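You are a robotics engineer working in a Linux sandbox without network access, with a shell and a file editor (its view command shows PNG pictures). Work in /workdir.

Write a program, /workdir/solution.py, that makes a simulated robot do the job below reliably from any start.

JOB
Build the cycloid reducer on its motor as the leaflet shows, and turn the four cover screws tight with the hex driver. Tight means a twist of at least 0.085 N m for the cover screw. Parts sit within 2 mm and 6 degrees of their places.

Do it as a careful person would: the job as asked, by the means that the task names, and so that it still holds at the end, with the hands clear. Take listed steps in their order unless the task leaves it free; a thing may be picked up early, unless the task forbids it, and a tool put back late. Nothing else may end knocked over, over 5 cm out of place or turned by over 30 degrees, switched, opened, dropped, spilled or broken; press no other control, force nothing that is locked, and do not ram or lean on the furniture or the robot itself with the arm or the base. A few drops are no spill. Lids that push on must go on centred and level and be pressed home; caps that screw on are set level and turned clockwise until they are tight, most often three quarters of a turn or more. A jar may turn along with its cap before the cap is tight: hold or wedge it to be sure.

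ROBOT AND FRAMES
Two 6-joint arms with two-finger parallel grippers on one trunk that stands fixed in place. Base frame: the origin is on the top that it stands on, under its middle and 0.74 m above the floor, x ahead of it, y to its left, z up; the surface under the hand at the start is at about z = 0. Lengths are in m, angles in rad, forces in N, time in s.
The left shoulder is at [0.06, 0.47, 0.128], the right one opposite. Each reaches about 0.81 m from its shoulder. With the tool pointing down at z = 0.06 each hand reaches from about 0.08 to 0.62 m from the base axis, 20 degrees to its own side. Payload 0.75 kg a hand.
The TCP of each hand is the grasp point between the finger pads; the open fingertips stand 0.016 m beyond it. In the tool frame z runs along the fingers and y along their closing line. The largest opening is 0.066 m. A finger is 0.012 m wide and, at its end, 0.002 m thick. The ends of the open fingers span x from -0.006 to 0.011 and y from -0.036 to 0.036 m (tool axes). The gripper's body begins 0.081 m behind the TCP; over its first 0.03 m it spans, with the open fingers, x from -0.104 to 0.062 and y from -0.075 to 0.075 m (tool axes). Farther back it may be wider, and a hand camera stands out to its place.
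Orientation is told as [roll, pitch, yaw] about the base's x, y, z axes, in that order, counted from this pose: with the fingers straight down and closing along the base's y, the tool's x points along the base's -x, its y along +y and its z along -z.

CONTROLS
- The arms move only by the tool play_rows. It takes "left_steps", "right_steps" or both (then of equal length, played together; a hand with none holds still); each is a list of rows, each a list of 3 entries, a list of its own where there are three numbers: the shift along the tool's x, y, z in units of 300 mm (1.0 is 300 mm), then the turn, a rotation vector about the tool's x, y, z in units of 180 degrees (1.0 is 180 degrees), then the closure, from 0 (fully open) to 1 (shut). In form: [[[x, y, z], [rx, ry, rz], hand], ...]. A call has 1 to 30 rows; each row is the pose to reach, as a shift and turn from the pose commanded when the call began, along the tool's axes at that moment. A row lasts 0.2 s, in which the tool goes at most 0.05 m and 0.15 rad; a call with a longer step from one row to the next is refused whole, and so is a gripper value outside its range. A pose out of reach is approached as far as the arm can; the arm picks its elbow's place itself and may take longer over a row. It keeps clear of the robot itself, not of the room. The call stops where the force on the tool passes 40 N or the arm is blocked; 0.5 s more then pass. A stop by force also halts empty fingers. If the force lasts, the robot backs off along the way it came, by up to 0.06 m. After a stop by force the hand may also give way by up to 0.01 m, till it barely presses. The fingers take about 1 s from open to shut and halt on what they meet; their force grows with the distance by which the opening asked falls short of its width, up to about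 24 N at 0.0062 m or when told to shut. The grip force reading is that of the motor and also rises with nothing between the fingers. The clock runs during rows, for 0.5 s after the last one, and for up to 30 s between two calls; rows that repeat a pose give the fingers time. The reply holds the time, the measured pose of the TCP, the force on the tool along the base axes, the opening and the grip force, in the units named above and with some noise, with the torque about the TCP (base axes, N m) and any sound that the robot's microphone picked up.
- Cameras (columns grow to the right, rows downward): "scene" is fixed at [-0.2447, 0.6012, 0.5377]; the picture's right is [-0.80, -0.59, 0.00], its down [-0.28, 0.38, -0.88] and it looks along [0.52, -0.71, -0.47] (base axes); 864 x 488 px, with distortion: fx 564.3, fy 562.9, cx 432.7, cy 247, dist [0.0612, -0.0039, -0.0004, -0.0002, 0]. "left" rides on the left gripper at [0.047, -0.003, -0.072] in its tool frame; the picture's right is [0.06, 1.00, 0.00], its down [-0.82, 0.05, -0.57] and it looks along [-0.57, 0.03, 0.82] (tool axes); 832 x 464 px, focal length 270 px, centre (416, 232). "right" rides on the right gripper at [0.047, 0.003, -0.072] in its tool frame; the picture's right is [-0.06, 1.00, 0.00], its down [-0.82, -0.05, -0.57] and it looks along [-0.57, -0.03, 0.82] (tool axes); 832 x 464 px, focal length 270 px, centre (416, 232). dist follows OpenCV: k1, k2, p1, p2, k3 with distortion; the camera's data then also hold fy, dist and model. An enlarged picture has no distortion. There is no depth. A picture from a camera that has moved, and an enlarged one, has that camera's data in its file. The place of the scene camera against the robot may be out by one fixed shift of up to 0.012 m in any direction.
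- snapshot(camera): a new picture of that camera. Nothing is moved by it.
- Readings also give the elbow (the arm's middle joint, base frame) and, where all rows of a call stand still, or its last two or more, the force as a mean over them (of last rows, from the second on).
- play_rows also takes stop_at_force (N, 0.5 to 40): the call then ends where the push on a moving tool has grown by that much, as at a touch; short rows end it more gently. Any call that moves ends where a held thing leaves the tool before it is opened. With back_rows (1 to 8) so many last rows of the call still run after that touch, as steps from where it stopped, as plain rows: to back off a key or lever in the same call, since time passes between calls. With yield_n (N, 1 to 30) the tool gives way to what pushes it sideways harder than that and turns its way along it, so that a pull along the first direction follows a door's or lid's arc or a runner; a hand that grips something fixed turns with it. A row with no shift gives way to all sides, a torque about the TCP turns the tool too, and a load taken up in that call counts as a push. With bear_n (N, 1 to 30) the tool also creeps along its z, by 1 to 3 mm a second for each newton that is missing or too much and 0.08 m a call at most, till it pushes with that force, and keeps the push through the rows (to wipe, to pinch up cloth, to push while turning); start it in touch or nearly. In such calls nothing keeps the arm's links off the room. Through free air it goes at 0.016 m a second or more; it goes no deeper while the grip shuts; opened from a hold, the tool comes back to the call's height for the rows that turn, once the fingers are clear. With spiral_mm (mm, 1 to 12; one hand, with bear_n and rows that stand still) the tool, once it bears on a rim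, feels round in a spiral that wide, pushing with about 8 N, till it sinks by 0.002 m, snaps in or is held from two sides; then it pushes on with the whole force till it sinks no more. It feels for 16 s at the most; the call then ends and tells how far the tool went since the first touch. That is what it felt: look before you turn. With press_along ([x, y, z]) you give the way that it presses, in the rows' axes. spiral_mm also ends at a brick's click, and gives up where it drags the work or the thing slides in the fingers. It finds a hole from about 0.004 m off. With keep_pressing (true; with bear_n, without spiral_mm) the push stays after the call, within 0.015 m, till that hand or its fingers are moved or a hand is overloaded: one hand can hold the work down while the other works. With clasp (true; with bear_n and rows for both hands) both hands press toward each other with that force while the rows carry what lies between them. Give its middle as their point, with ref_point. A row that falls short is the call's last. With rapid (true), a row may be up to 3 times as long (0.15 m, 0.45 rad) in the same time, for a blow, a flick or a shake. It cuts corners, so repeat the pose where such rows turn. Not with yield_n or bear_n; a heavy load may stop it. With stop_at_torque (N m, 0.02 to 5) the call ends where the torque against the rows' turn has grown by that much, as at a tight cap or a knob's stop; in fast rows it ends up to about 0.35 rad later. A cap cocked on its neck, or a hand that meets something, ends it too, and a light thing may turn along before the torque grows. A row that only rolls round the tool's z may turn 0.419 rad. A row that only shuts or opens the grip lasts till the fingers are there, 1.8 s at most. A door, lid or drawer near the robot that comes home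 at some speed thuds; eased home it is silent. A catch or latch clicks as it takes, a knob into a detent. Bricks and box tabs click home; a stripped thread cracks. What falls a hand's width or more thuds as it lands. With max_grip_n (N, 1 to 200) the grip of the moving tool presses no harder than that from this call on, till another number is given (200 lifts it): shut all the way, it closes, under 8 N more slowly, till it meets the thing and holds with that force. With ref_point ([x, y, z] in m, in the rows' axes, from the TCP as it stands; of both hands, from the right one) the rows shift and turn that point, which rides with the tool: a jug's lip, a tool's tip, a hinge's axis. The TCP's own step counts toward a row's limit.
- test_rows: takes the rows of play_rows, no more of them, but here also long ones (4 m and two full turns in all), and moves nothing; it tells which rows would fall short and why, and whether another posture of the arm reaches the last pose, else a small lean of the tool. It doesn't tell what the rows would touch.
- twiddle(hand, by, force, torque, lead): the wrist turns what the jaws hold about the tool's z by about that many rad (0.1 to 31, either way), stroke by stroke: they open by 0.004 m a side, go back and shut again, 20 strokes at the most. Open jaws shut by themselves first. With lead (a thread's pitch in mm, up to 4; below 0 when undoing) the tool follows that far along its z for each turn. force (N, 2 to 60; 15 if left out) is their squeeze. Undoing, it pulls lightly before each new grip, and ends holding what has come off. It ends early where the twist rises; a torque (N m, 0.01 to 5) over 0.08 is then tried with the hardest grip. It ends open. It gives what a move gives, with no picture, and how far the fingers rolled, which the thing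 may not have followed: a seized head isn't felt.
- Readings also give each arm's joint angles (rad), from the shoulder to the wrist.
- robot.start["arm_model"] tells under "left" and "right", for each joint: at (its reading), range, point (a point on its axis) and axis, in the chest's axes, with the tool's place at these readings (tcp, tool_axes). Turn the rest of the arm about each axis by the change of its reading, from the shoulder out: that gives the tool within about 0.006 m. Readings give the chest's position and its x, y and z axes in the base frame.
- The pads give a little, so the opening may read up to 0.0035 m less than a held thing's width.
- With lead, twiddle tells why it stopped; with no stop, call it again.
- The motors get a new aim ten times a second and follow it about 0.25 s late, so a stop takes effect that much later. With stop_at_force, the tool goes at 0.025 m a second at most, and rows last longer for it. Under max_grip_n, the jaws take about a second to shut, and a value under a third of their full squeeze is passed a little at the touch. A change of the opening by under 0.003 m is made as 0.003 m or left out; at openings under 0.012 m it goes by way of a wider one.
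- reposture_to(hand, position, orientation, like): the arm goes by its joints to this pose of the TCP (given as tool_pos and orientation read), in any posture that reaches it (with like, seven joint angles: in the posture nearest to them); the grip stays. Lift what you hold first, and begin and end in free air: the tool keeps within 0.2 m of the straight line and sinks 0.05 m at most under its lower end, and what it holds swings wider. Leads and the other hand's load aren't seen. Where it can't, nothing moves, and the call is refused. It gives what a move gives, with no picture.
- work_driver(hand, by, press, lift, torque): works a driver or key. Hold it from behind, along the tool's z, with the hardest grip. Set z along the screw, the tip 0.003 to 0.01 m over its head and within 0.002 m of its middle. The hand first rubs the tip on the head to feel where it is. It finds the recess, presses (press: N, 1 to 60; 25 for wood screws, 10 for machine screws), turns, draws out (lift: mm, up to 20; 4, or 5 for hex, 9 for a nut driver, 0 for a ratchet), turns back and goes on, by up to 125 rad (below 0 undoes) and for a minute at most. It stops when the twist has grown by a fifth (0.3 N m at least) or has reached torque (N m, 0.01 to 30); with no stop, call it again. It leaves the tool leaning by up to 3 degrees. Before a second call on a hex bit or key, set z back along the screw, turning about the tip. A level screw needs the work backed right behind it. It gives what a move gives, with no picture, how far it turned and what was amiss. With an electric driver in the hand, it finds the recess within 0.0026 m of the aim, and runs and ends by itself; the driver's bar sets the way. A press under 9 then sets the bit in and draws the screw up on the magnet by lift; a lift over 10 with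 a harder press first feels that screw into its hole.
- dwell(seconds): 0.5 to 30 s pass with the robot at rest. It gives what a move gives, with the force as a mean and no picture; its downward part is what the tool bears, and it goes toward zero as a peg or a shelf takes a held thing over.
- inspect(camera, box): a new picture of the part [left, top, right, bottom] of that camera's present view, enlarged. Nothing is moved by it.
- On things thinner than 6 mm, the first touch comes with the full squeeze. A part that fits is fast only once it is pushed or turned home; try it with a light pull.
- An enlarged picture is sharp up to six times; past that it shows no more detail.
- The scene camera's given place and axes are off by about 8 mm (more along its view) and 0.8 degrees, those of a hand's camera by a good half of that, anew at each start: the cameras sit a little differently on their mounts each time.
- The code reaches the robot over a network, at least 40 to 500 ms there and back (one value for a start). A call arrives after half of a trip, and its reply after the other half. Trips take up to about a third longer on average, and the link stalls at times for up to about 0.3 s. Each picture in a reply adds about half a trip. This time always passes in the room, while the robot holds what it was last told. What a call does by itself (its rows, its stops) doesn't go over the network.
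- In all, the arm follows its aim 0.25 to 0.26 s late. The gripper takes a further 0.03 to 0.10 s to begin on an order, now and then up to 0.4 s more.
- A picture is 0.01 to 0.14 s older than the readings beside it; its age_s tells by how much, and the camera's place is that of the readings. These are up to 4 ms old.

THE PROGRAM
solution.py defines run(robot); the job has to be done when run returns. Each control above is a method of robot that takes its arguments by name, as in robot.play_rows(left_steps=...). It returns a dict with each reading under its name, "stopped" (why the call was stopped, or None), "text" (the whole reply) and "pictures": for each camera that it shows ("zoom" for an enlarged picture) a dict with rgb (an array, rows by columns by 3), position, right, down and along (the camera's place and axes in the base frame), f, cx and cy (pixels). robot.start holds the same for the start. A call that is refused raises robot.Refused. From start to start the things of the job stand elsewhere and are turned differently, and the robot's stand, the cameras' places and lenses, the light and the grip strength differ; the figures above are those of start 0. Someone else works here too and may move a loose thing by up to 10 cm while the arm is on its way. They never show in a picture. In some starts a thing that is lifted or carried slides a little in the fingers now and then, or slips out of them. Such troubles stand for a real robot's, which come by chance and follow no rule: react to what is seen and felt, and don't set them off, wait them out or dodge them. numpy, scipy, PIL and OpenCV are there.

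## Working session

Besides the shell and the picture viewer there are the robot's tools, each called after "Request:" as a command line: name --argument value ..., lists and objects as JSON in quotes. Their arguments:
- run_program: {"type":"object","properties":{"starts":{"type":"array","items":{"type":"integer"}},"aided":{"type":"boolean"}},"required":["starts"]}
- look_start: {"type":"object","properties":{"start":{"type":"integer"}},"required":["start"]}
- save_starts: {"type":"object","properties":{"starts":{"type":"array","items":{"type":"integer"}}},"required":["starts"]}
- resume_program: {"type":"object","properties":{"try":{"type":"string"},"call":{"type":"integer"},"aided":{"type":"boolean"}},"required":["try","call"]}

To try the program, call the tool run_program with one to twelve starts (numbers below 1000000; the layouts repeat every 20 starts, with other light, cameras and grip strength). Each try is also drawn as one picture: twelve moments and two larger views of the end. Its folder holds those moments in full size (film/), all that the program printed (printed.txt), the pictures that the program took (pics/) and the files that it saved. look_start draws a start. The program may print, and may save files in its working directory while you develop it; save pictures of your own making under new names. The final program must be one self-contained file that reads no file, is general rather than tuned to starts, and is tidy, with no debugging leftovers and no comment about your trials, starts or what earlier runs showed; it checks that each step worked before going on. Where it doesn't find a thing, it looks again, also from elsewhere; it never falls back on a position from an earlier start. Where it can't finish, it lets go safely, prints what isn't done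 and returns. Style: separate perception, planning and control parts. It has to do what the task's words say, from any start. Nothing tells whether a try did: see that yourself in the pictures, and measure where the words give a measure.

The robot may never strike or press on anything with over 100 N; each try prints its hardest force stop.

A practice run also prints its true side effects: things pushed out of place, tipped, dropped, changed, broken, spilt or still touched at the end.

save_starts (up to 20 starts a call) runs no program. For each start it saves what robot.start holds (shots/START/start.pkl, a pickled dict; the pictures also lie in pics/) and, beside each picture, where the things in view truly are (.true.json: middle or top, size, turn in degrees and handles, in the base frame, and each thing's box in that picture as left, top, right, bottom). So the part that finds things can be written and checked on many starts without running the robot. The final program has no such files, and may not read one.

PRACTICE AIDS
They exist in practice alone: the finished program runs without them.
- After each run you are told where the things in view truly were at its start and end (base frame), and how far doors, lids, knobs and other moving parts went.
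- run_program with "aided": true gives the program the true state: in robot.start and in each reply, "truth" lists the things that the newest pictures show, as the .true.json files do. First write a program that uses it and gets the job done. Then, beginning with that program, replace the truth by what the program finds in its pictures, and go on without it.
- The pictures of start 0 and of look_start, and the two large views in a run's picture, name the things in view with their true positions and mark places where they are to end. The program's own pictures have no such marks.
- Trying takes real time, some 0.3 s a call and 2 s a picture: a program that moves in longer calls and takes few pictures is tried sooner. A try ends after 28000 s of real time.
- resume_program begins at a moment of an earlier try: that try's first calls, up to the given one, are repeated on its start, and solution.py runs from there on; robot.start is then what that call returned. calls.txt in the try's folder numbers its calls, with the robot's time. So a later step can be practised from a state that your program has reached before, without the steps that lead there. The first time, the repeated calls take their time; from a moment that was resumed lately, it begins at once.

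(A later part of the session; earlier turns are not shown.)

Request:
run_program --starts '[120,121,123,125,126,128,129,130,135,136,137,138]' --aided true

```text
start 120: the program ran to its end; ended at 1406 s after 850 calls; force stops 0; side effects: none; picture: runs/063_start120/film.png
truly, at the start (base frame, m): ring roller middle [0.183, 0.009, 0.008], turned -119.0 degrees; ring roller middle [0.405, 0.018, 0.008], turned -40.0 degrees; ring roller middle [0.388, 0.07, 0.008], turned -125.0 degrees; ring roller middle [0.328, 0.235, 0.008], turned -75.0 degrees; ring roller middle [0.254, 0.136, 0.008], turned -164.0 degrees; ring roller middle [0.234, 0.077, 0.008], turned -178.0 degrees; ring roller middle [0.207, -0.044, 0.008], turned 114.0 degrees; eccentric cam middle [0.296, -0.213, 0.009], turned -127.0 degrees; cycloid disc middle [0.034, 0.133, 0.009], turned 170.0 degrees; output flange middle [0.355, 0.166, 0.025], turned -78.0 degrees; output bearing middle [0.393, -0.222, 0.006], turned 142.0 degrees; reducer cover middle [0.405, -0.466, 0.01], turned 152.0 degrees; cover screw middle [0.208, -0.103, 0.004], turned 89.0 degrees; cover screw middle [0.207, -0.172, 0.004], turned -77.0 degrees; cover screw middle [0.149, -0.162, 0.004], turned -70.0 degrees; cover screw middle [0.152, -0.059, 0.004], turned -171.0 degrees
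truly, at the end (base frame, m): ring roller middle [0.355, -0.107, 0.068], turned -148.0 degrees; ring roller middle [0.285, -0.107, 0.068], turned -54.0 degrees; ring roller middle [0.339, -0.04, 0.068], turned -140.0 degrees; ring roller middle [0.277, -0.07, 0.068], turned -122.0 degrees; ring roller middle [0.301, -0.04, 0.068], turned -148.0 degrees; ring roller middle [0.363, -0.07, 0.068], turned 152.0 degrees; ring roller middle [0.32, -0.124, 0.068], turned 99.0 degrees; cycloid disc middle [0.32, -0.083, 0.069], turned 150.0 degrees; output flange middle [0.32, -0.08, 0.086], turned -150.0 degrees; output bearing middle [0.32, -0.08, 0.088], turned 158.0 degrees; reducer cover middle [0.32, -0.08, 0.096], turned -180.0 degrees; cover screw middle [0.268, -0.028, 0.094], turned -25.0 degrees; cover screw middle [0.372, -0.028, 0.094], turned -80.0 degrees; cover screw middle [0.372, -0.132, 0.094], turned -65.0 degrees; cover screw middle [0.268, -0.132, 0.094], turned 116.0 degrees; stubby hex driver middle [0.285, -0.305, 0.067], turned -90.0 degrees
Trying again, since the roller is not where it was seen
Trying again, since the roller is not where it was seen
Trying again, since the driver is not under the fingers
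Trying again, since the driver is not under the fingers
Trying again, since the driver is not under the fingers
Trying again, since the driver is not under the fingers
Trying again, since the driver is not under the fingers
Trying again, since the driver is not under the fingers
Not done: 4 screws not tight
calls 850 sim 1406 real 2058 troubles 8

start 121: the simulator could not run this start; take another

start 123: the program ran to its end; ended at 2574 s after 1469 calls; force stops 0; side effects: cy driver is still touched; picture: runs/063_start123/film.png
truly, at the start (base frame, m): ring roller middle [0.419, 0.41, 0.008], turned 80.0 degrees; ring roller middle [0.221, -0.023, 0.008], turned -75.0 degrees; ring roller middle [0.357, 0.212, 0.008], turned 108.0 degrees; ring roller middle [0.159, 0.255, 0.008], turned 46.0 degrees; ring roller middle [0.405, 0.343, 0.008], turned -162.0 degrees; ring roller middle [0.162, 0.217, 0.008], turned -76.0 degrees; ring roller middle [0.252, 0.263, 0.008], turned 131.0 degrees; eccentric cam middle [0.225, 0.208, 0.009], turned 23.0 degrees; cycloid disc middle [0.038, 0.145, 0.009], turned -111.0 degrees; output flange middle [0.484, 0.352, 0.025], turned 58.0 degrees; output bearing middle [0.346, -0.137, 0.006], turned -134.0 degrees; reducer cover middle [0.31, -0.337, 0.01], turned -169.0 degrees; cover screw middle [0.125, -0.284, 0.004], turned -138.0 degrees; cover screw middle [0.073, 0.055, 0.004], turned 160.0 degrees; cover screw middle [0.196, -0.119, 0.008], turned 100.0 degrees; cover screw middle [0.131, -0.201, 0.004], turned 19.0 degrees
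truly, at the end (base frame, m): ring roller middle [0.339, 0.06, 0.068], turned 23.0 degrees; ring roller middle [0.32, -0.024, 0.068], turned -87.0 degrees; ring roller middle [0.355, -0.007, 0.068], turned 86.0 degrees; ring roller middle [0.363, 0.03, 0.068], turned 165.0 degrees; ring roller middle [0.277, 0.03, 0.068], turned -74.0 degrees; cycloid disc middle [0.32, 0.017, 0.069], turned -88.0 degrees; output flange middle [0.32, 0.02, 0.086], turned 33.0 degrees; output bearing middle [0.32, 0.02, 0.088], turned -115.0 degrees; reducer cover middle [0.32, 0.02, 0.096], turned -90.0 degrees; cover screw middle [0.372, 0.072, 0.094], turned -163.0 degrees; cover screw middle [0.372, -0.032, 0.088], turned -165.0 degrees; cover screw middle [0.268, -0.032, 0.094], turned 125.0 degrees; cover screw middle [0.268, 0.072, 0.094], turned 177.0 degrees; stubby hex driver middle [0.289, -0.182, 0.121], turned -90.0 degrees; leaflet middle [0.584, 0.02, 0.133], turned -90.0 degrees
Trying again, since the roller is not where it was seen
Trying again, since the screw is not on its seat
Trying again, since the screw does not go in
Trying again, since the driver does not lie in the fingers as it should
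Trying again, since the driver does not lie in the fingers as it should
Trying again, since the driver does not lie in the fingers as it should
Trying again, since the driver does not lie in the fingers as it should
Trying again, since the driver does not lie in the fingers as it should
Trying again, since the driver does not lie in the fingers as it should
stopped by dev
calls 1469 sim 2574 real 3111 troubles 9

start 125: the program ran to its end; ended at 6110 s after 3308 calls; force stops 0; side effects: none; picture: runs/063_start125/film.png
truly, at the start (base frame, m): ring roller middle [0.321, 0.233, 0.008], turned 16.0 degrees; ring roller middle [0.159, 0.034, 0.008], turned -74.0 degrees; ring roller middle [0.414, 0.276, 0.008], turned -128.0 degrees; ring roller middle [0.094, 0.27, 0.008], turned -47.0 degrees; ring roller middle [0.526, 0.3, 0.008], turned -159.0 degrees; ring roller middle [0.37, -0.173, 0.008], turned -106.0 degrees; ring roller middle [0.187, 0.229, 0.008], turned -39.0 degrees; eccentric cam middle [0.475, -0.112, 0.009], turned 21.0 degrees; cycloid disc middle [0.306, 0.147, 0.009], turned -134.0 degrees; output flange middle [0.419, 0.125, 0.025], turned 80.0 degrees; output bearing middle [0.404, -0.263, 0.006], turned 171.0 degrees; reducer cover middle [0.505, -0.452, 0.01], turned -21.0 degrees; cover screw middle [0.157, -0.08, 0.004], turned -146.0 degrees; cover screw middle [0.416, -0.169, 0.004], turned -49.0 degrees; cover screw middle [0.258, 0.056, 0.004], turned 34.0 degrees; cover screw middle [0.236, -0.1, 0.004], turned -67.0 degrees
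truly, at the end (base frame, m): ring roller middle [0.351, 0.01, 0.068], turned 1.0 degrees; ring roller middle [0.37, -0.074, 0.068], turned -104.0 degrees; ring roller middle [0.389, 0.01, 0.068], turned -142.0 degrees; ring roller middle [0.335, -0.057, 0.068], turned 72.0 degrees; ring roller middle [0.413, -0.02, 0.068], turned 156.0 degrees; ring roller middle [0.405, -0.057, 0.068], turned -66.0 degrees; ring roller middle [0.327, -0.02, 0.068], turned -39.0 degrees; cycloid disc middle [0.37, -0.033, 0.069], turned -149.0 degrees; output flange middle [0.37, -0.03, 0.086], turned 91.0 degrees; output bearing middle [0.37, -0.03, 0.088], turned 158.0 degrees; reducer cover middle [0.369, -0.031, 0.096], turned 0.0 degrees; cover screw middle [0.422, 0.022, 0.094], turned 135.0 degrees; cover screw middle [0.318, -0.082, 0.094], turned 65.0 degrees; cover screw middle [0.422, -0.082, 0.094], turned 120.0 degrees; cover screw middle [0.315, 0.027, 0.097], turned -102.0 degrees; stubby hex driver middle [0.335, -0.255, 0.067], turned -91.0 degrees
Trying again, since a screw's head is not to be seen
Trying again, since a screw's head is not to be seen
Trying again, since a screw's head is not to be seen
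Trying again, since a screw's head is not to be seen
Trying again, since a screw's head is not to be seen
Trying again, since a screw's head is not to be seen
Not done: 4 screws not tight
calls 3308 sim 6110 real 13010 troubles 6

start 126: the program ran to its end; ended at 1659 s after 1145 calls; force stops 1, the hardest at 41 N; side effects: none; picture: runs/063_start126/film.png
truly, at the start (base frame, m): ring roller middle [0.41, -0.139, 0.008], turned 43.0 degrees; ring roller middle [0.422, 0.015, 0.008], turned -27.0 degrees; ring roller middle [0.244, 0.181, 0.008], turned 141.0 degrees; ring roller middle [0.241, 0.374, 0.008], turned -71.0 degrees; ring roller middle [0.398, 0.234, 0.008], turned 22.0 degrees; ring roller middle [0.193, 0.074, 0.008], turned -14.0 degrees; ring roller middle [0.103, 0.302, 0.008], turned -104.0 degrees; eccentric cam middle [0.293, 0.143, 0.009], turned -105.0 degrees; cycloid disc middle [0.389, 0.133, 0.009], turned -152.0 degrees; output flange middle [0.128, -0.039, 0.025], turned -52.0 degrees; output bearing middle [0.403, -0.212, 0.006], turned 159.0 degrees; reducer cover middle [0.255, -0.459, 0.01], turned 54.0 degrees; cover screw middle [0.265, -0.182, 0.004], turned 108.0 degrees; cover screw middle [0.203, -0.046, 0.004], turned -63.0 degrees; cover screw middle [0.543, -0.266, 0.004], turned 76.0 degrees; cover screw middle [0.4, -0.314, 0.004], turned 26.0 degrees
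truly, at the end (base frame, m): ring roller middle [0.32, -0.074, 0.068], turned 50.0 degrees; ring roller middle [0.286, -0.057, 0.068], turned -41.0 degrees; ring roller middle [0.339, 0.01, 0.068], turned 132.0 degrees; ring roller middle [0.301, 0.01, 0.068], turned -92.0 degrees; ring roller middle [0.363, -0.02, 0.068], turned -5.0 degrees; ring roller middle [0.354, -0.058, 0.068], turned -29.0 degrees; ring roller middle [0.277, -0.02, 0.068], turned -101.0 degrees; eccentric cam middle [0.32, -0.033, 0.069], turned -91.0 degrees; cycloid disc middle [0.32, -0.032, 0.069], turned -151.0 degrees; output flange middle [0.32, -0.03, 0.086], turned -34.0 degrees; output bearing middle [0.32, -0.03, 0.088], turned -177.0 degrees; reducer cover middle [0.319, -0.031, 0.096], turned 90.0 degrees; cover screw middle [0.372, -0.082, 0.094], turned 104.0 degrees; cover screw middle [0.37, 0.021, 0.094], turned -102.0 degrees; cover screw middle [0.543, -0.266, 0.004], turned 76.0 degrees; cover screw middle [0.4, -0.314, 0.004], turned 26.0 degrees
Trying again, since the screw does not go in
Trying again, since the screw is not on its seat
Trying again, since the screw is not where it was seen
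Trying again, since no way to bring the screw to its seat
Trying again, since no way to bring the screw to its seat
Trying again, since no way to bring the screw to its seat
Trying again, since no way to bring the screw to its seat
Trying again, since no way to bring the screw to its seat
Trying again, since no way to bring the screw to its seat
stopped by dev
calls 1145 sim 1659 real 2282 troubles 9

start 128: the program ran to its end; ended at 1173 s after 688 calls; force stops 0; side effects: none; picture: runs/063_start128/film.png
truly, at the start (base frame, m): ring roller middle [0.392, 0.075, 0.008], turned -104.0 degrees; ring roller middle [0.267, 0.346, 0.008], turned -107.0 degrees; ring roller middle [0.084, -0.094, 0.008], turned -128.0 degrees; ring roller middle [0.214, 0.353, 0.008], turned 39.0 degrees; ring roller middle [0.164, 0.076, 0.008], turned 168.0 degrees; ring roller middle [0.016, 0.081, 0.008], turned 115.0 degrees; ring roller middle [0.309, 0.133, 0.008], turned -64.0 degrees; eccentric cam middle [0.143, -0.019, 0.009], turned -31.0 degrees; cycloid disc middle [0.34, 0.252, 0.009], turned 97.0 degrees; output flange middle [0.243, 0.127, 0.025], turned -100.0 degrees; output bearing middle [-0.003, -0.172, 0.006], turned 112.0 degrees; reducer cover middle [0.395, -0.369, 0.01], turned -136.0 degrees; cover screw middle [0.379, 0.041, 0.004], turned 98.0 degrees; cover screw middle [0.075, -0.319, 0.004], turned -19.0 degrees; cover screw middle [0.39, -0.123, 0.004], turned -54.0 degrees; cover screw middle [0.119, -0.133, 0.004], turned 164.0 degrees
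truly, at the end (base frame, m): ring roller middle [0.313, -0.02, 0.068], turned -116.0 degrees; ring roller middle [0.251, 0.01, 0.068], turned -136.0 degrees; ring roller middle [0.27, -0.074, 0.068], turned -156.0 degrees; ring roller middle [0.227, -0.02, 0.068], turned 5.0 degrees; ring roller middle [0.304, -0.058, 0.068], turned 154.0 degrees; ring roller middle [0.236, -0.058, 0.068], turned 132.0 degrees; ring roller middle [0.289, 0.01, 0.068], turned -79.0 degrees; cycloid disc middle [0.27, -0.033, 0.069], turned 90.0 degrees; output flange middle [0.27, -0.03, 0.086], turned -88.0 degrees; output bearing middle [0.266, -0.03, 0.113], turned 88.0 degrees; reducer cover middle [0.395, -0.369, 0.01], turned -136.0 degrees; cover screw middle [0.379, 0.041, 0.004], turned 98.0 degrees; cover screw middle [0.075, -0.319, 0.004], turned -19.0 degrees; cover screw middle [0.39, -0.123, 0.004], turned -54.0 degrees; cover screw middle [0.119, -0.133, 0.004], turned 164.0 degrees; stubby hex driver middle [0.235, -0.255, 0.067], turned -90.0 degrees
Trying again, since the bearing is not on its seat
Trying again, since no clear view of [0.27, -0.03]
Trying again, since no clear view of [0.27, -0.03]
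Trying again, since no clear view of [0.27, -0.03]
Trying again, since no clear view of [0.27, -0.03]
Trying again, since no clear view of [0.27, -0.03]
Trying again, since no clear view of [0.27, -0.03]
Trying again, since no clear view of [0.27, -0.03]
Trying again, since no clear view of [0.27, -0.03]
stopped by dev
calls 688 sim 1173 real 1715 troubles 9

start 129: the program ran to its end; ended at 1703 s after 1057 calls; force stops 1, the hardest at 42 N; side effects: none; picture: runs/063_start129/film.png
truly, at the start (base frame, m): ring roller middle [0.629, 0.223, 0.008], turned -172.0 degrees; ring roller middle [0.245, 0.246, 0.008], turned 153.0 degrees; ring roller middle [0.269, 0.293, 0.008], turned 34.0 degrees; ring roller middle [0.304, 0.147, 0.008], turned 169.0 degrees; ring roller middle [0.369, 0.141, 0.008], turned 142.0 degrees; ring roller middle [0.325, 0.108, 0.008], turned -157.0 degrees; ring roller middle [0.198, 0.162, 0.008], turned 55.0 degrees; eccentric cam middle [0.407, -0.169, 0.009], turned -113.0 degrees; cycloid disc middle [0.438, 0.245, 0.009], turned -23.0 degrees; output flange middle [0.313, 0.228, 0.025], turned -157.0 degrees; output bearing middle [0.206, -0.085, 0.006], turned 54.0 degrees; reducer cover middle [0.382, -0.379, 0.01], turned -171.0 degrees; cover screw middle [0.198, 0.084, 0.004], turned 159.0 degrees; cover screw middle [0.141, 0.014, 0.004], turned -81.0 degrees; cover screw middle [0.173, -0.38, 0.004], turned 179.0 degrees; cover screw middle [0.263, -0.028, 0.004], turned 141.0 degrees
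truly, at the end (base frame, m): ring roller middle [0.37, -0.074, 0.068], turned 156.0 degrees; ring roller middle [0.327, -0.02, 0.068], turned 124.0 degrees; ring roller middle [0.336, -0.058, 0.068], turned 106.0 degrees; ring roller middle [0.389, 0.01, 0.068], turned -175.0 degrees; ring roller middle [0.413, -0.021, 0.068], turned 157.0 degrees; ring roller middle [0.405, -0.058, 0.068], turned 157.0 degrees; ring roller middle [0.351, 0.01, 0.068], turned 60.0 degrees; cycloid disc middle [0.37, -0.033, 0.069], turned -91.0 degrees; output flange middle [0.37, -0.03, 0.086], turned 149.0 degrees; output bearing middle [0.37, -0.03, 0.088], turned 33.0 degrees; reducer cover middle [0.37, -0.031, 0.096], turned -90.0 degrees; cover screw middle [0.422, -0.082, 0.094], turned 177.0 degrees; cover screw middle [0.318, 0.022, 0.094], turned -113.0 degrees; cover screw middle [0.422, 0.022, 0.094], turned -130.0 degrees; cover screw middle [0.317, -0.083, 0.094], turned 78.0 degrees; stubby hex driver middle [0.335, -0.255, 0.067], turned -90.0 degrees
Trying again, since the screw is not on its seat
Trying again, since no way to bring the screw to its seat
Trying again, since no way to bring the screw to its seat
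Trying again, since no way to bring the screw to its seat
Trying again, since no way to bring the screw to its seat
Trying again, since no way to bring the screw to its seat
Trying again, since no way to bring the screw to its seat
Trying again, since the fingers met something above the screw
Trying again, since the screw is not under the fingers
stopped by dev
calls 1057 sim 1703 real 2393 troubles 9

start 130: the simulator could not run this start; take another

start 135: the program did not end by itself; ended at 52 s after 40 calls; force stops 0; side effects: none; picture: runs/063_start135/film.png
truly, at the start (base frame, m): ring roller middle [0.315, 0.113, 0.008], turned -36.0 degrees; ring roller middle [0.354, -0.136, 0.008], turned -127.0 degrees; ring roller middle [0.172, -0.081, 0.008], turned -38.0 degrees; ring roller middle [0.214, 0.318, 0.008], turned -36.0 degrees; ring roller middle [0.099, -0.023, 0.008], turned -116.0 degrees; ring roller middle [0.394, 0.07, 0.008], turned 136.0 degrees; ring roller middle [0.368, 0.017, 0.008], turned -179.0 degrees; eccentric cam middle [0.116, 0.172, 0.009], turned -104.0 degrees; cycloid disc middle [0.211, 0.214, 0.009], turned 97.0 degrees; output flange middle [0.208, 0.108, 0.025], turned -152.0 degrees; output bearing middle [-0.002, -0.166, 0.006], turned -153.0 degrees; reducer cover middle [0.357, -0.408, 0.01], turned 112.0 degrees; cover screw middle [0.273, 0.141, 0.004], turned 108.0 degrees; cover screw middle [0.061, -0.341, 0.004], turned 173.0 degrees; cover screw middle [0.303, -0.152, 0.004], turned 137.0 degrees; cover screw middle [0.316, -0.277, 0.004], turned -178.0 degrees
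truly, at the end (base frame, m): ring roller middle [0.315, 0.113, 0.008], turned -36.0 degrees; ring roller middle [0.354, -0.136, 0.008], turned -127.0 degrees; ring roller middle [0.172, -0.081, 0.008], turned -38.0 degrees; ring roller middle [0.214, 0.318, 0.008], turned -36.0 degrees; ring roller middle [0.099, -0.023, 0.008], turned -116.0 degrees; ring roller middle [0.394, 0.07, 0.008], turned 136.0 degrees; ring roller middle [0.368, 0.017, 0.008], turned -179.0 degrees; eccentric cam middle [0.116, 0.172, 0.009], turned -104.0 degrees; cycloid disc middle [0.211, 0.214, 0.009], turned 97.0 degrees; output flange middle [0.208, 0.108, 0.025], turned -152.0 degrees; output bearing middle [-0.002, -0.166, 0.006], turned -153.0 degrees; reducer cover middle [0.357, -0.408, 0.01], turned 112.0 degrees; cover screw middle [0.273, 0.141, 0.004], turned 108.0 degrees; cover screw middle [0.061, -0.341, 0.004], turned 173.0 degrees; cover screw middle [0.303, -0.152, 0.004], turned 137.0 degrees; stubby hex driver middle [0.235, -0.255, 0.067], turned -90.0 degrees

start 136: the program ran to its end; ended at 1285 s after 926 calls; force stops 0; side effects: none; picture: runs/063_start136/film.png
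truly, at the start (base frame, m): ring roller middle [0.298, 0.286, 0.008], turned -166.0 degrees; ring roller middle [0.267, 0.397, 0.008], turned 29.0 degrees; ring roller middle [0.246, 0.438, 0.008], turned 48.0 degrees; ring roller middle [0.462, 0.224, 0.008], turned 119.0 degrees; ring roller middle [0.206, 0.466, 0.008], turned 140.0 degrees; ring roller middle [0.386, 0.189, 0.008], turned 130.0 degrees; ring roller middle [0.169, 0.081, 0.008], turned 41.0 degrees; eccentric cam middle [0.312, 0.225, 0.009], turned 43.0 degrees; cycloid disc middle [0.407, 0.298, 0.009], turned 110.0 degrees; output flange middle [0.425, -0.075, 0.025], turned -156.0 degrees; output bearing middle [0.151, -0.202, 0.006], turned 29.0 degrees; reducer cover middle [0.372, -0.286, 0.01], turned 97.0 degrees; cover screw middle [0.388, -0.177, 0.004], turned -137.0 degrees; cover screw middle [0.49, 0.176, 0.004], turned 63.0 degrees; cover screw middle [0.246, 0.107, 0.004], turned -162.0 degrees; cover screw middle [0.44, -0.15, 0.004], turned -11.0 degrees
truly, at the end (base frame, m): ring roller middle [0.389, 0.11, 0.068], turned -180.0 degrees; ring roller middle [0.351, 0.11, 0.068], turned -5.0 degrees; ring roller middle [0.327, 0.08, 0.068], turned 2.0 degrees; ring roller middle [0.37, 0.026, 0.068], turned 91.0 degrees; ring roller middle [0.336, 0.043, 0.068], turned 139.0 degrees; ring roller middle [0.404, 0.043, 0.068], turned 111.0 degrees; ring roller middle [0.413, 0.08, 0.068], turned 70.0 degrees; eccentric cam middle [0.37, 0.067, 0.069], turned -92.0 degrees; cycloid disc middle [0.37, 0.067, 0.069], turned 90.0 degrees; output flange middle [0.37, 0.07, 0.086], turned -150.0 degrees; output bearing middle [0.37, 0.07, 0.088], turned -108.0 degrees;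 reducer cover middle [0.37, 0.07, 0.096], turned 0.0 degrees; cover screw middle [0.424, -0.064, 0.004], turned -168.0 degrees; cover screw middle [0.49, 0.176, 0.004], turned 63.0 degrees; cover screw middle [0.246, 0.107, 0.004], turned -162.0 degrees; cover screw middle [0.44, -0.15, 0.004], turned -11.0 degrees
Trying again, since the screw is not on its seat
Trying again, since the screw is not on its seat
Trying again, since the screw is not where it was seen
Trying again, since the screw is not where it was seen
Trying again, since no way to bring the screw to its seat
Trying again, since the screw is not where it was seen
Trying again, since the screw is not where it was seen
Trying again, since no way to bring the screw to its seat
Trying again, since the fingers missed the screw
stopped by dev
calls 926 sim 1285 real 1818 troubles 9

start 137: the program ran to its end; ended at 1494 s after 885 calls; force stops 0; side effects: none; picture: runs/063_start137/film.png
truly, at the start (base frame, m): ring roller middle [0.373, -0.024, 0.008], turned 62.0 degrees; ring roller middle [0.152, 0.17, 0.008], turned -2.0 degrees; ring roller middle [0.066, 0.063, 0.008], turned -165.0 degrees; ring roller middle [0.413, 0.368, 0.008], turned 93.0 degrees; ring roller middle [0.404, -0.062, 0.008], turned -166.0 degrees; ring roller middle [0.189, 0.311, 0.008], turned 177.0 degrees; ring roller middle [0.138, 0.238, 0.008], turned -139.0 degrees; eccentric cam middle [0.249, 0.243, 0.009], turned 10.0 degrees; cycloid disc middle [0.231, 0.405, 0.009], turned 103.0 degrees; output flange middle [0.103, -0.051, 0.025], turned 150.0 degrees; output bearing middle [0.336, -0.109, 0.006], turned 37.0 degrees; reducer cover middle [0.398, -0.318, 0.01], turned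 157.0 degrees; cover screw middle [0.178, -0.03, 0.004], turned 24.0 degrees; cover screw middle [0.144, 0.063, 0.004], turned 95.0 degrees; cover screw middle [0.107, -0.302, 0.004], turned -75.0 degrees; cover screw middle [0.271, -0.296, 0.004], turned -28.0 degrees
truly, at the end (base frame, m): ring roller middle [0.227, 0.03, 0.068], turned 84.0 degrees; ring roller middle [0.289, 0.06, 0.068], turned 21.0 degrees; ring roller middle [0.305, -0.007, 0.068], turned 172.0 degrees; ring roller middle [0.313, 0.03, 0.068], turned 44.0 degrees; ring roller middle [0.27, -0.024, 0.068], turned -143.0 degrees; ring roller middle [0.235, -0.008, 0.068], turned 159.0 degrees; ring roller middle [0.251, 0.06, 0.068], turned -138.0 degrees; eccentric cam middle [0.27, 0.017, 0.069], turned -91.0 degrees; cycloid disc middle [0.27, 0.017, 0.069], turned 31.0 degrees; output flange middle [0.27, 0.02, 0.086], turned 150.0 degrees; output bearing middle [0.271, 0.019, 0.114], turned 53.0 degrees; reducer cover middle [0.398, -0.318, 0.01], turned 157.0 degrees; cover screw middle [0.178, -0.03, 0.004], turned 24.0 degrees; cover screw middle [0.144, 0.063, 0.004], turned 95.0 degrees; cover screw middle [0.107, -0.302, 0.004], turned -75.0 degrees; cover screw middle [0.271, -0.296, 0.004], turned -28.0 degrees
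Trying again, since the bearing is not on its seat
Trying again, since no clear view of [0.29, 0.02]
Trying again, since no clear view of [0.29, 0.02]
Trying again, since no clear view of [0.29, 0.02]
Trying again, since no clear view of [0.29, 0.02]
Trying again, since no clear view of [0.29, 0.02]
Trying again, since no clear view of [0.29, 0.02]
Trying again, since no clear view of [0.29, 0.02]
Trying again, since no clear view of [0.29, 0.02]
stopped by dev
calls 885 sim 1494 real 2105 troubles 9

start 138: the program ran to its end; ended at 1914 s after 1343 calls; force stops 1, the hardest at 40 N; side effects: cy driver is still touched; picture: runs/063_start138/film.png
truly, at the start (base frame, m): ring roller middle [0.433, -0.129, 0.008], turned -129.0 degrees; ring roller middle [0.214, -0.026, 0.008], turned 15.0 degrees; ring roller middle [0.429, 0.164, 0.008], turned 49.0 degrees; ring roller middle [0.267, 0.082, 0.008], turned 79.0 degrees; ring roller middle [0.129, 0.332, 0.008], turned 52.0 degrees; ring roller middle [0.136, 0.123, 0.008], turned 20.0 degrees; ring roller middle [0.188, 0.242, 0.008], turned -86.0 degrees; eccentric cam middle [0.092, 0.189, 0.009], turned 103.0 degrees; cycloid disc middle [0.32, 0.344, 0.009], turned -140.0 degrees; output flange middle [0.35, 0.178, 0.025], turned -152.0 degrees; output bearing middle [0.395, 0.088, 0.006], turned 121.0 degrees; reducer cover middle [0.396, -0.418, 0.01], turned -12.0 degrees; cover screw middle [0.216, -0.082, 0.004], turned 19.0 degrees; cover screw middle [0.225, 0.074, 0.004], turned 162.0 degrees; cover screw middle [0.254, -0.175, 0.004], turned 44.0 degrees; cover screw middle [0.449, -0.258, 0.004], turned -130.0 degrees
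truly, at the end (base frame, m): ring roller middle [0.32, -0.074, 0.068], turned -113.0 degrees; ring roller middle [0.363, -0.02, 0.068], turned 19.0 degrees; ring roller middle [0.339, 0.01, 0.068], turned 85.0 degrees; ring roller middle [0.285, -0.057, 0.068], turned 177.0 degrees; ring roller middle [0.301, 0.01, 0.068], turned 35.0 degrees; ring roller middle [0.277, -0.02, 0.068], turned -93.0 degrees; cycloid disc middle [0.32, -0.033, 0.069], turned 149.0 degrees; output flange middle [0.32, -0.03, 0.086], turned 150.0 degrees; output bearing middle [0.32, -0.03, 0.088], turned 121.0 degrees; reducer cover middle [0.319, -0.03, 0.096], turned 0.0 degrees; cover screw middle [0.372, 0.022, 0.088], turned -152.0 degrees; cover screw middle [0.268, -0.082, 0.094], turned 156.0 degrees; cover screw middle [0.268, 0.022, 0.094], turned -171.0 degrees; cover screw middle [0.372, -0.082, 0.094], turned 164.0 degrees; stubby hex driver middle [0.282, -0.23, 0.123], turned -90.0 degrees; leaflet middle [0.571, 0.038, 0.133], turned -86.0 degrees
Trying again, since the driver does not lie in the fingers as it should
Trying again, since the driver does not lie in the fingers as it should
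Trying again, since the driver does not lie in the fingers as it should
Trying again, since the driver does not lie in the fingers as it should
Trying again, since the driver does not lie in the fingers as it should
Trying again, since the driver does not lie in the fingers as it should
Trying again, since the driver does not lie in the fingers as it should
Trying again, since the driver does not lie in the fingers as it should
Trying again, since the driver does not lie in the fingers as it should
stopped by dev
calls 1343 sim 1914 real 2533 troubles 9
```

```bash
cd /workdir
for s in 121 130 135; do ls runs/063_start$s | head -5; tail -3 runs/063_start$s/printed.txt | cut -c1-300; tail -2 runs/063_start$s/log.txt | cut -c1-200; done; dmesg 2>/dev/null | grep -i "kill" | tail -5; for s in 120 123 138; do echo == $s; grep -n -B6 "TROUBLE.*driver" runs/063_start$s/log.txt | head -24 | cut -c1-200; done
```

```text
fits
log.txt
pics
printed.txt
solution.py
[44 86s] 007_motor 0.65/1320 [-6.9  1.9  2.1  1.   1.7 -1.7]  3.0s
[46 94s] 008_motor 0.66/1293 [ 0.5 -0.2 -0.   0.2  0.  -0. ]  0.3s
fits
log.txt
pics
printed.txt
solution.py
[68 127s] 018_motor 0.84/1135 [ 0.2  0.2  0.2 -0.1 -0.1  0.1]  0.3s
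[70 132s] 019_motor 0.83/1266 [ 0.1  0.1  0.2 -0.1 -0.1  0. ]  0.5s
calls.txt
film
film.png
fits
log.txt
[35 39s] 003_motor 0.74/1320 [   2.8   -0.4   -3.6   -0.1    3.4 -170.6]  3.2s
[37 44s] 004_motor 0.73/1297 [ 0.3  0.6 -0.1 -0.1 -0.1  0.2]  0.3s
== 120
297-[800 1304s]   lower -> [ 0.4 -0.2 -1.8  0.2 -0.3  0.2] F[-0.2, -2.6, -2.9]
298-[804 1308s]  126_seated_screw 0.98/190 [ 0.3  0.4 -3.   0.   0.8  0. ] true-err [-3.1  1.4 -1.4] tilt 0 0.1s
299-[804 1308s] tighten ===== 4 left
300-[807 1315s]  127_fallen_driver 0.67/594 [ 0.1 -1.7 -0.5 -0.   0.2  0.3]  0.1s
301-[807 1315s]  take right driver at [ 283. -303.   67.] lean 15 cost 0.0
302-[810 1320s]   128_resting_driver 0.44/588 [-0.   0.1 -0.8  0.4 -0.3  0.1]  0.1s
303:[810 1320s] TROUBLE Trouble('the driver is not under the fingers')
304-[811 1323s] tighten ===== 4 left
305-[814 1327s]  129_fallen_driver 0.65/599 [ 0.  -0.2  0.  -0.   0.1  0. ]  0.1s
306-[814 1327s]  take right driver at [ 283. -303.   67.] lean 15 cost 0.0
307-[817 1334s]   130_resting_driver 0.42/600 [-0.1 -0.  -1.  -0.3 -0.2 -0.3]  0.1s
308:[817 1334s] TROUBLE Trouble('the driver is not under the fingers')
309-[818 1336s] tighten ===== 4 left
310-[821 1341s]  131_fallen_driver 0.67/587 [ 0.1  0.1  0.2 -0.  -0.1 -0. ]  0.1s
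311-[821 1341s]  take right driver at [ 284. -303.   67.] lean 15 cost 0.0
312-[824 1348s]   132_resting_driver 0.47/592 [-0.4 -0.2 -0.7  0.5 -0.1  0.2]  0.1s
313:[824 1348s] TROUBLE Trouble('the driver is not under the fingers')
314-[825 1350s] tighten ===== 4 left
315-[828 1357s]  133_fallen_driver 0.67/591 [-0.1 -0.1 -0.2 -0.  -0.  -0. ]  0.1s
316-[828 1357s]  take right driver at [ 283. -303.   67.] lean 15 cost 0.0
317-[831 1362s]   134_resting_driver 0.44/600 [-0.4 -0.2 -0.3  0.1  0.1  0.2]  0.1s
318:[831 1362s] TROUBLE Trouble('the driver is not under the fingers')
319-[832 1364s] tighten ===== 4 left
320-[835 1369s]  135_fallen_driver 0.66/593 [0.  0.1 0.  0.  0.  0.1]  0.1s
== 123
572-[1448 2537s]   TEXT play_rows stopped in row 6 (right hand): the torque grew by the amount asked; the commanded pose is now the measured one
573-[1448 2537s]  still_resists -> True Q-0.05/0.0!
574-[1451 2540s]  237_held_driver 0.46/671 [ 0.9  1.9 -1.1  0.2  0.6 -1.3]  0.1s
575-[1451 2540s]  238_held_driver 0.74/630 [ 2.7  3.8 -1.5  7.7 -5.7 -1.8]  0.5s
576-[1453 2545s]   239_held_driver 0.25/631 [ 0.3  0.9  0.1  0.8  0.1 -0.9]  0.1s
577-[1453 2545s]   240_held_driver 0.28/611 [-2.3  5.4 -4.6  5.5  1.9  1.5]  0.5s
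578:[1453 2545s] TROUBLE Trouble('the driver does not lie in the fingers as it should')
579-[1454 2548s] tighten ===== 4 left
580-[1454 2548s]  stow 
581-[1457 2556s]   241_held_driver 0.28/627 [ 0.9 -3.1  1.4 -2.3  0.5  0.8]  0.1s
582-[1457 2556s]   242_held_driver 0.30/604 [ 2.8 -7.  -5.7 -9.1 -3.7  0.1]  0.5s
583:[1457 2556s] TROUBLE Trouble('the driver does not lie in the fingers as it should')
584-[1458 2559s] tighten ===== 4 left
585-[1458 2559s]  stow 
586-[1460 2561s]   243_held_driver 0.29/631 [ 0.9 -3.3  1.1 -2.1  0.3  0.2]  0.1s
587-[1460 2561s]   244_held_driver 0.31/593 [ 2.  -5.5 -3.5 -8.9 -3.4  0.3]  0.5s
588:[1460 2561s] TROUBLE Trouble('the driver does not lie in the fingers as it should')
589-[1461 2564s] tighten ===== 4 left
590-[1461 2564s]  stow 
591-[1463 2565s]   245_held_driver 0.24/627 [ 0.8 -3.4  1.8 -3.3 -0.4 -0.2]  0.1s
592-[1463 2565s]   246_held_driver 0.26/593 [ 1.  -3.8 -0.8 -7.7 -3.3 -0.8]  0.5s
593:[1463 2565s] TROUBLE Trouble('the driver does not lie in the fingers as it should')
594-[1464 2568s] tighten ===== 4 left
595-[1464 2568s]  stow 
== 138
500-[1313 1873s]   TEXT play_rows stopped in row 5 (right hand): the torque grew by the amount asked; the commanded pose is now the measured one
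501-[1313 1873s]  still_resists -> True Q-0.04/0.0!
502-[1316 1877s]  214_held_driver 0.40/665 [ 0.4  0.6  0.3  0.3 -0.9 -2.6]  0.1s
503-[1316 1877s]  215_held_driver 0.68/637 [ 1.6  3.1 -1.2  7.3 -4.3 -1.9]  0.5s
504-[1318 1881s]   216_held_driver 0.22/621 [ 1.7  1.4 -0.3  2.4  1.3  1.1]  0.1s
505-[1318 1881s]   217_held_driver 0.32/592 [ -2.3   7.9 -10.5   7.9   2.   -4.8]  0.5s
506:[1318 1881s] TROUBLE Trouble('the driver does not lie in the fingers as it should')
507-[1319 1883s] tighten ===== 4 left
508-[1319 1883s]  stow 
509-[1322 1891s]   218_held_driver 0.14/634 [ 0.1 -4.4  0.8 -2.2 -1.2 -0.2]  0.1s
510-[1322 1891s]   219_held_driver 0.34/611 [  5.3 -12.6  -2.9 -10.9  -5.6   2.6]  0.5s
511:[1322 1891s] TROUBLE Trouble('the driver does not lie in the fingers as it should')
512-[1323 1893s] tighten ===== 4 left
513-[1323 1893s]  stow 
514-[1325 1894s]   220_held_driver 0.18/626 [ 0.2 -2.7  0.5 -3.3 -0.4 -1.9]  0.1s
515-[1325 1894s]   221_held_driver 0.32/554 [  4.  -11.9  -3.1 -10.9  -8.   -9.5]  0.5s
516:[1325 1894s] TROUBLE Trouble('the driver does not lie in the fingers as it should')
517-[1326 1896s] tighten ===== 4 left
518-[1326 1896s]  stow 
519-[1328 1897s]   222_held_driver 0.15/657 [ 0.1 -2.6 -0.   1.2  2.  -3.4]  0.1s
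520-[1328 1897s]   223_held_driver 0.40/524 [  2.7  -8.    1.  -12.3  -7.5  -6.2]  0.5s
521:[1328 1897s] TROUBLE Trouble('the driver does not lie in the fingers as it should')
522-[1329 1900s] tighten ===== 4 left
523-[1329 1900s]  stow 
```

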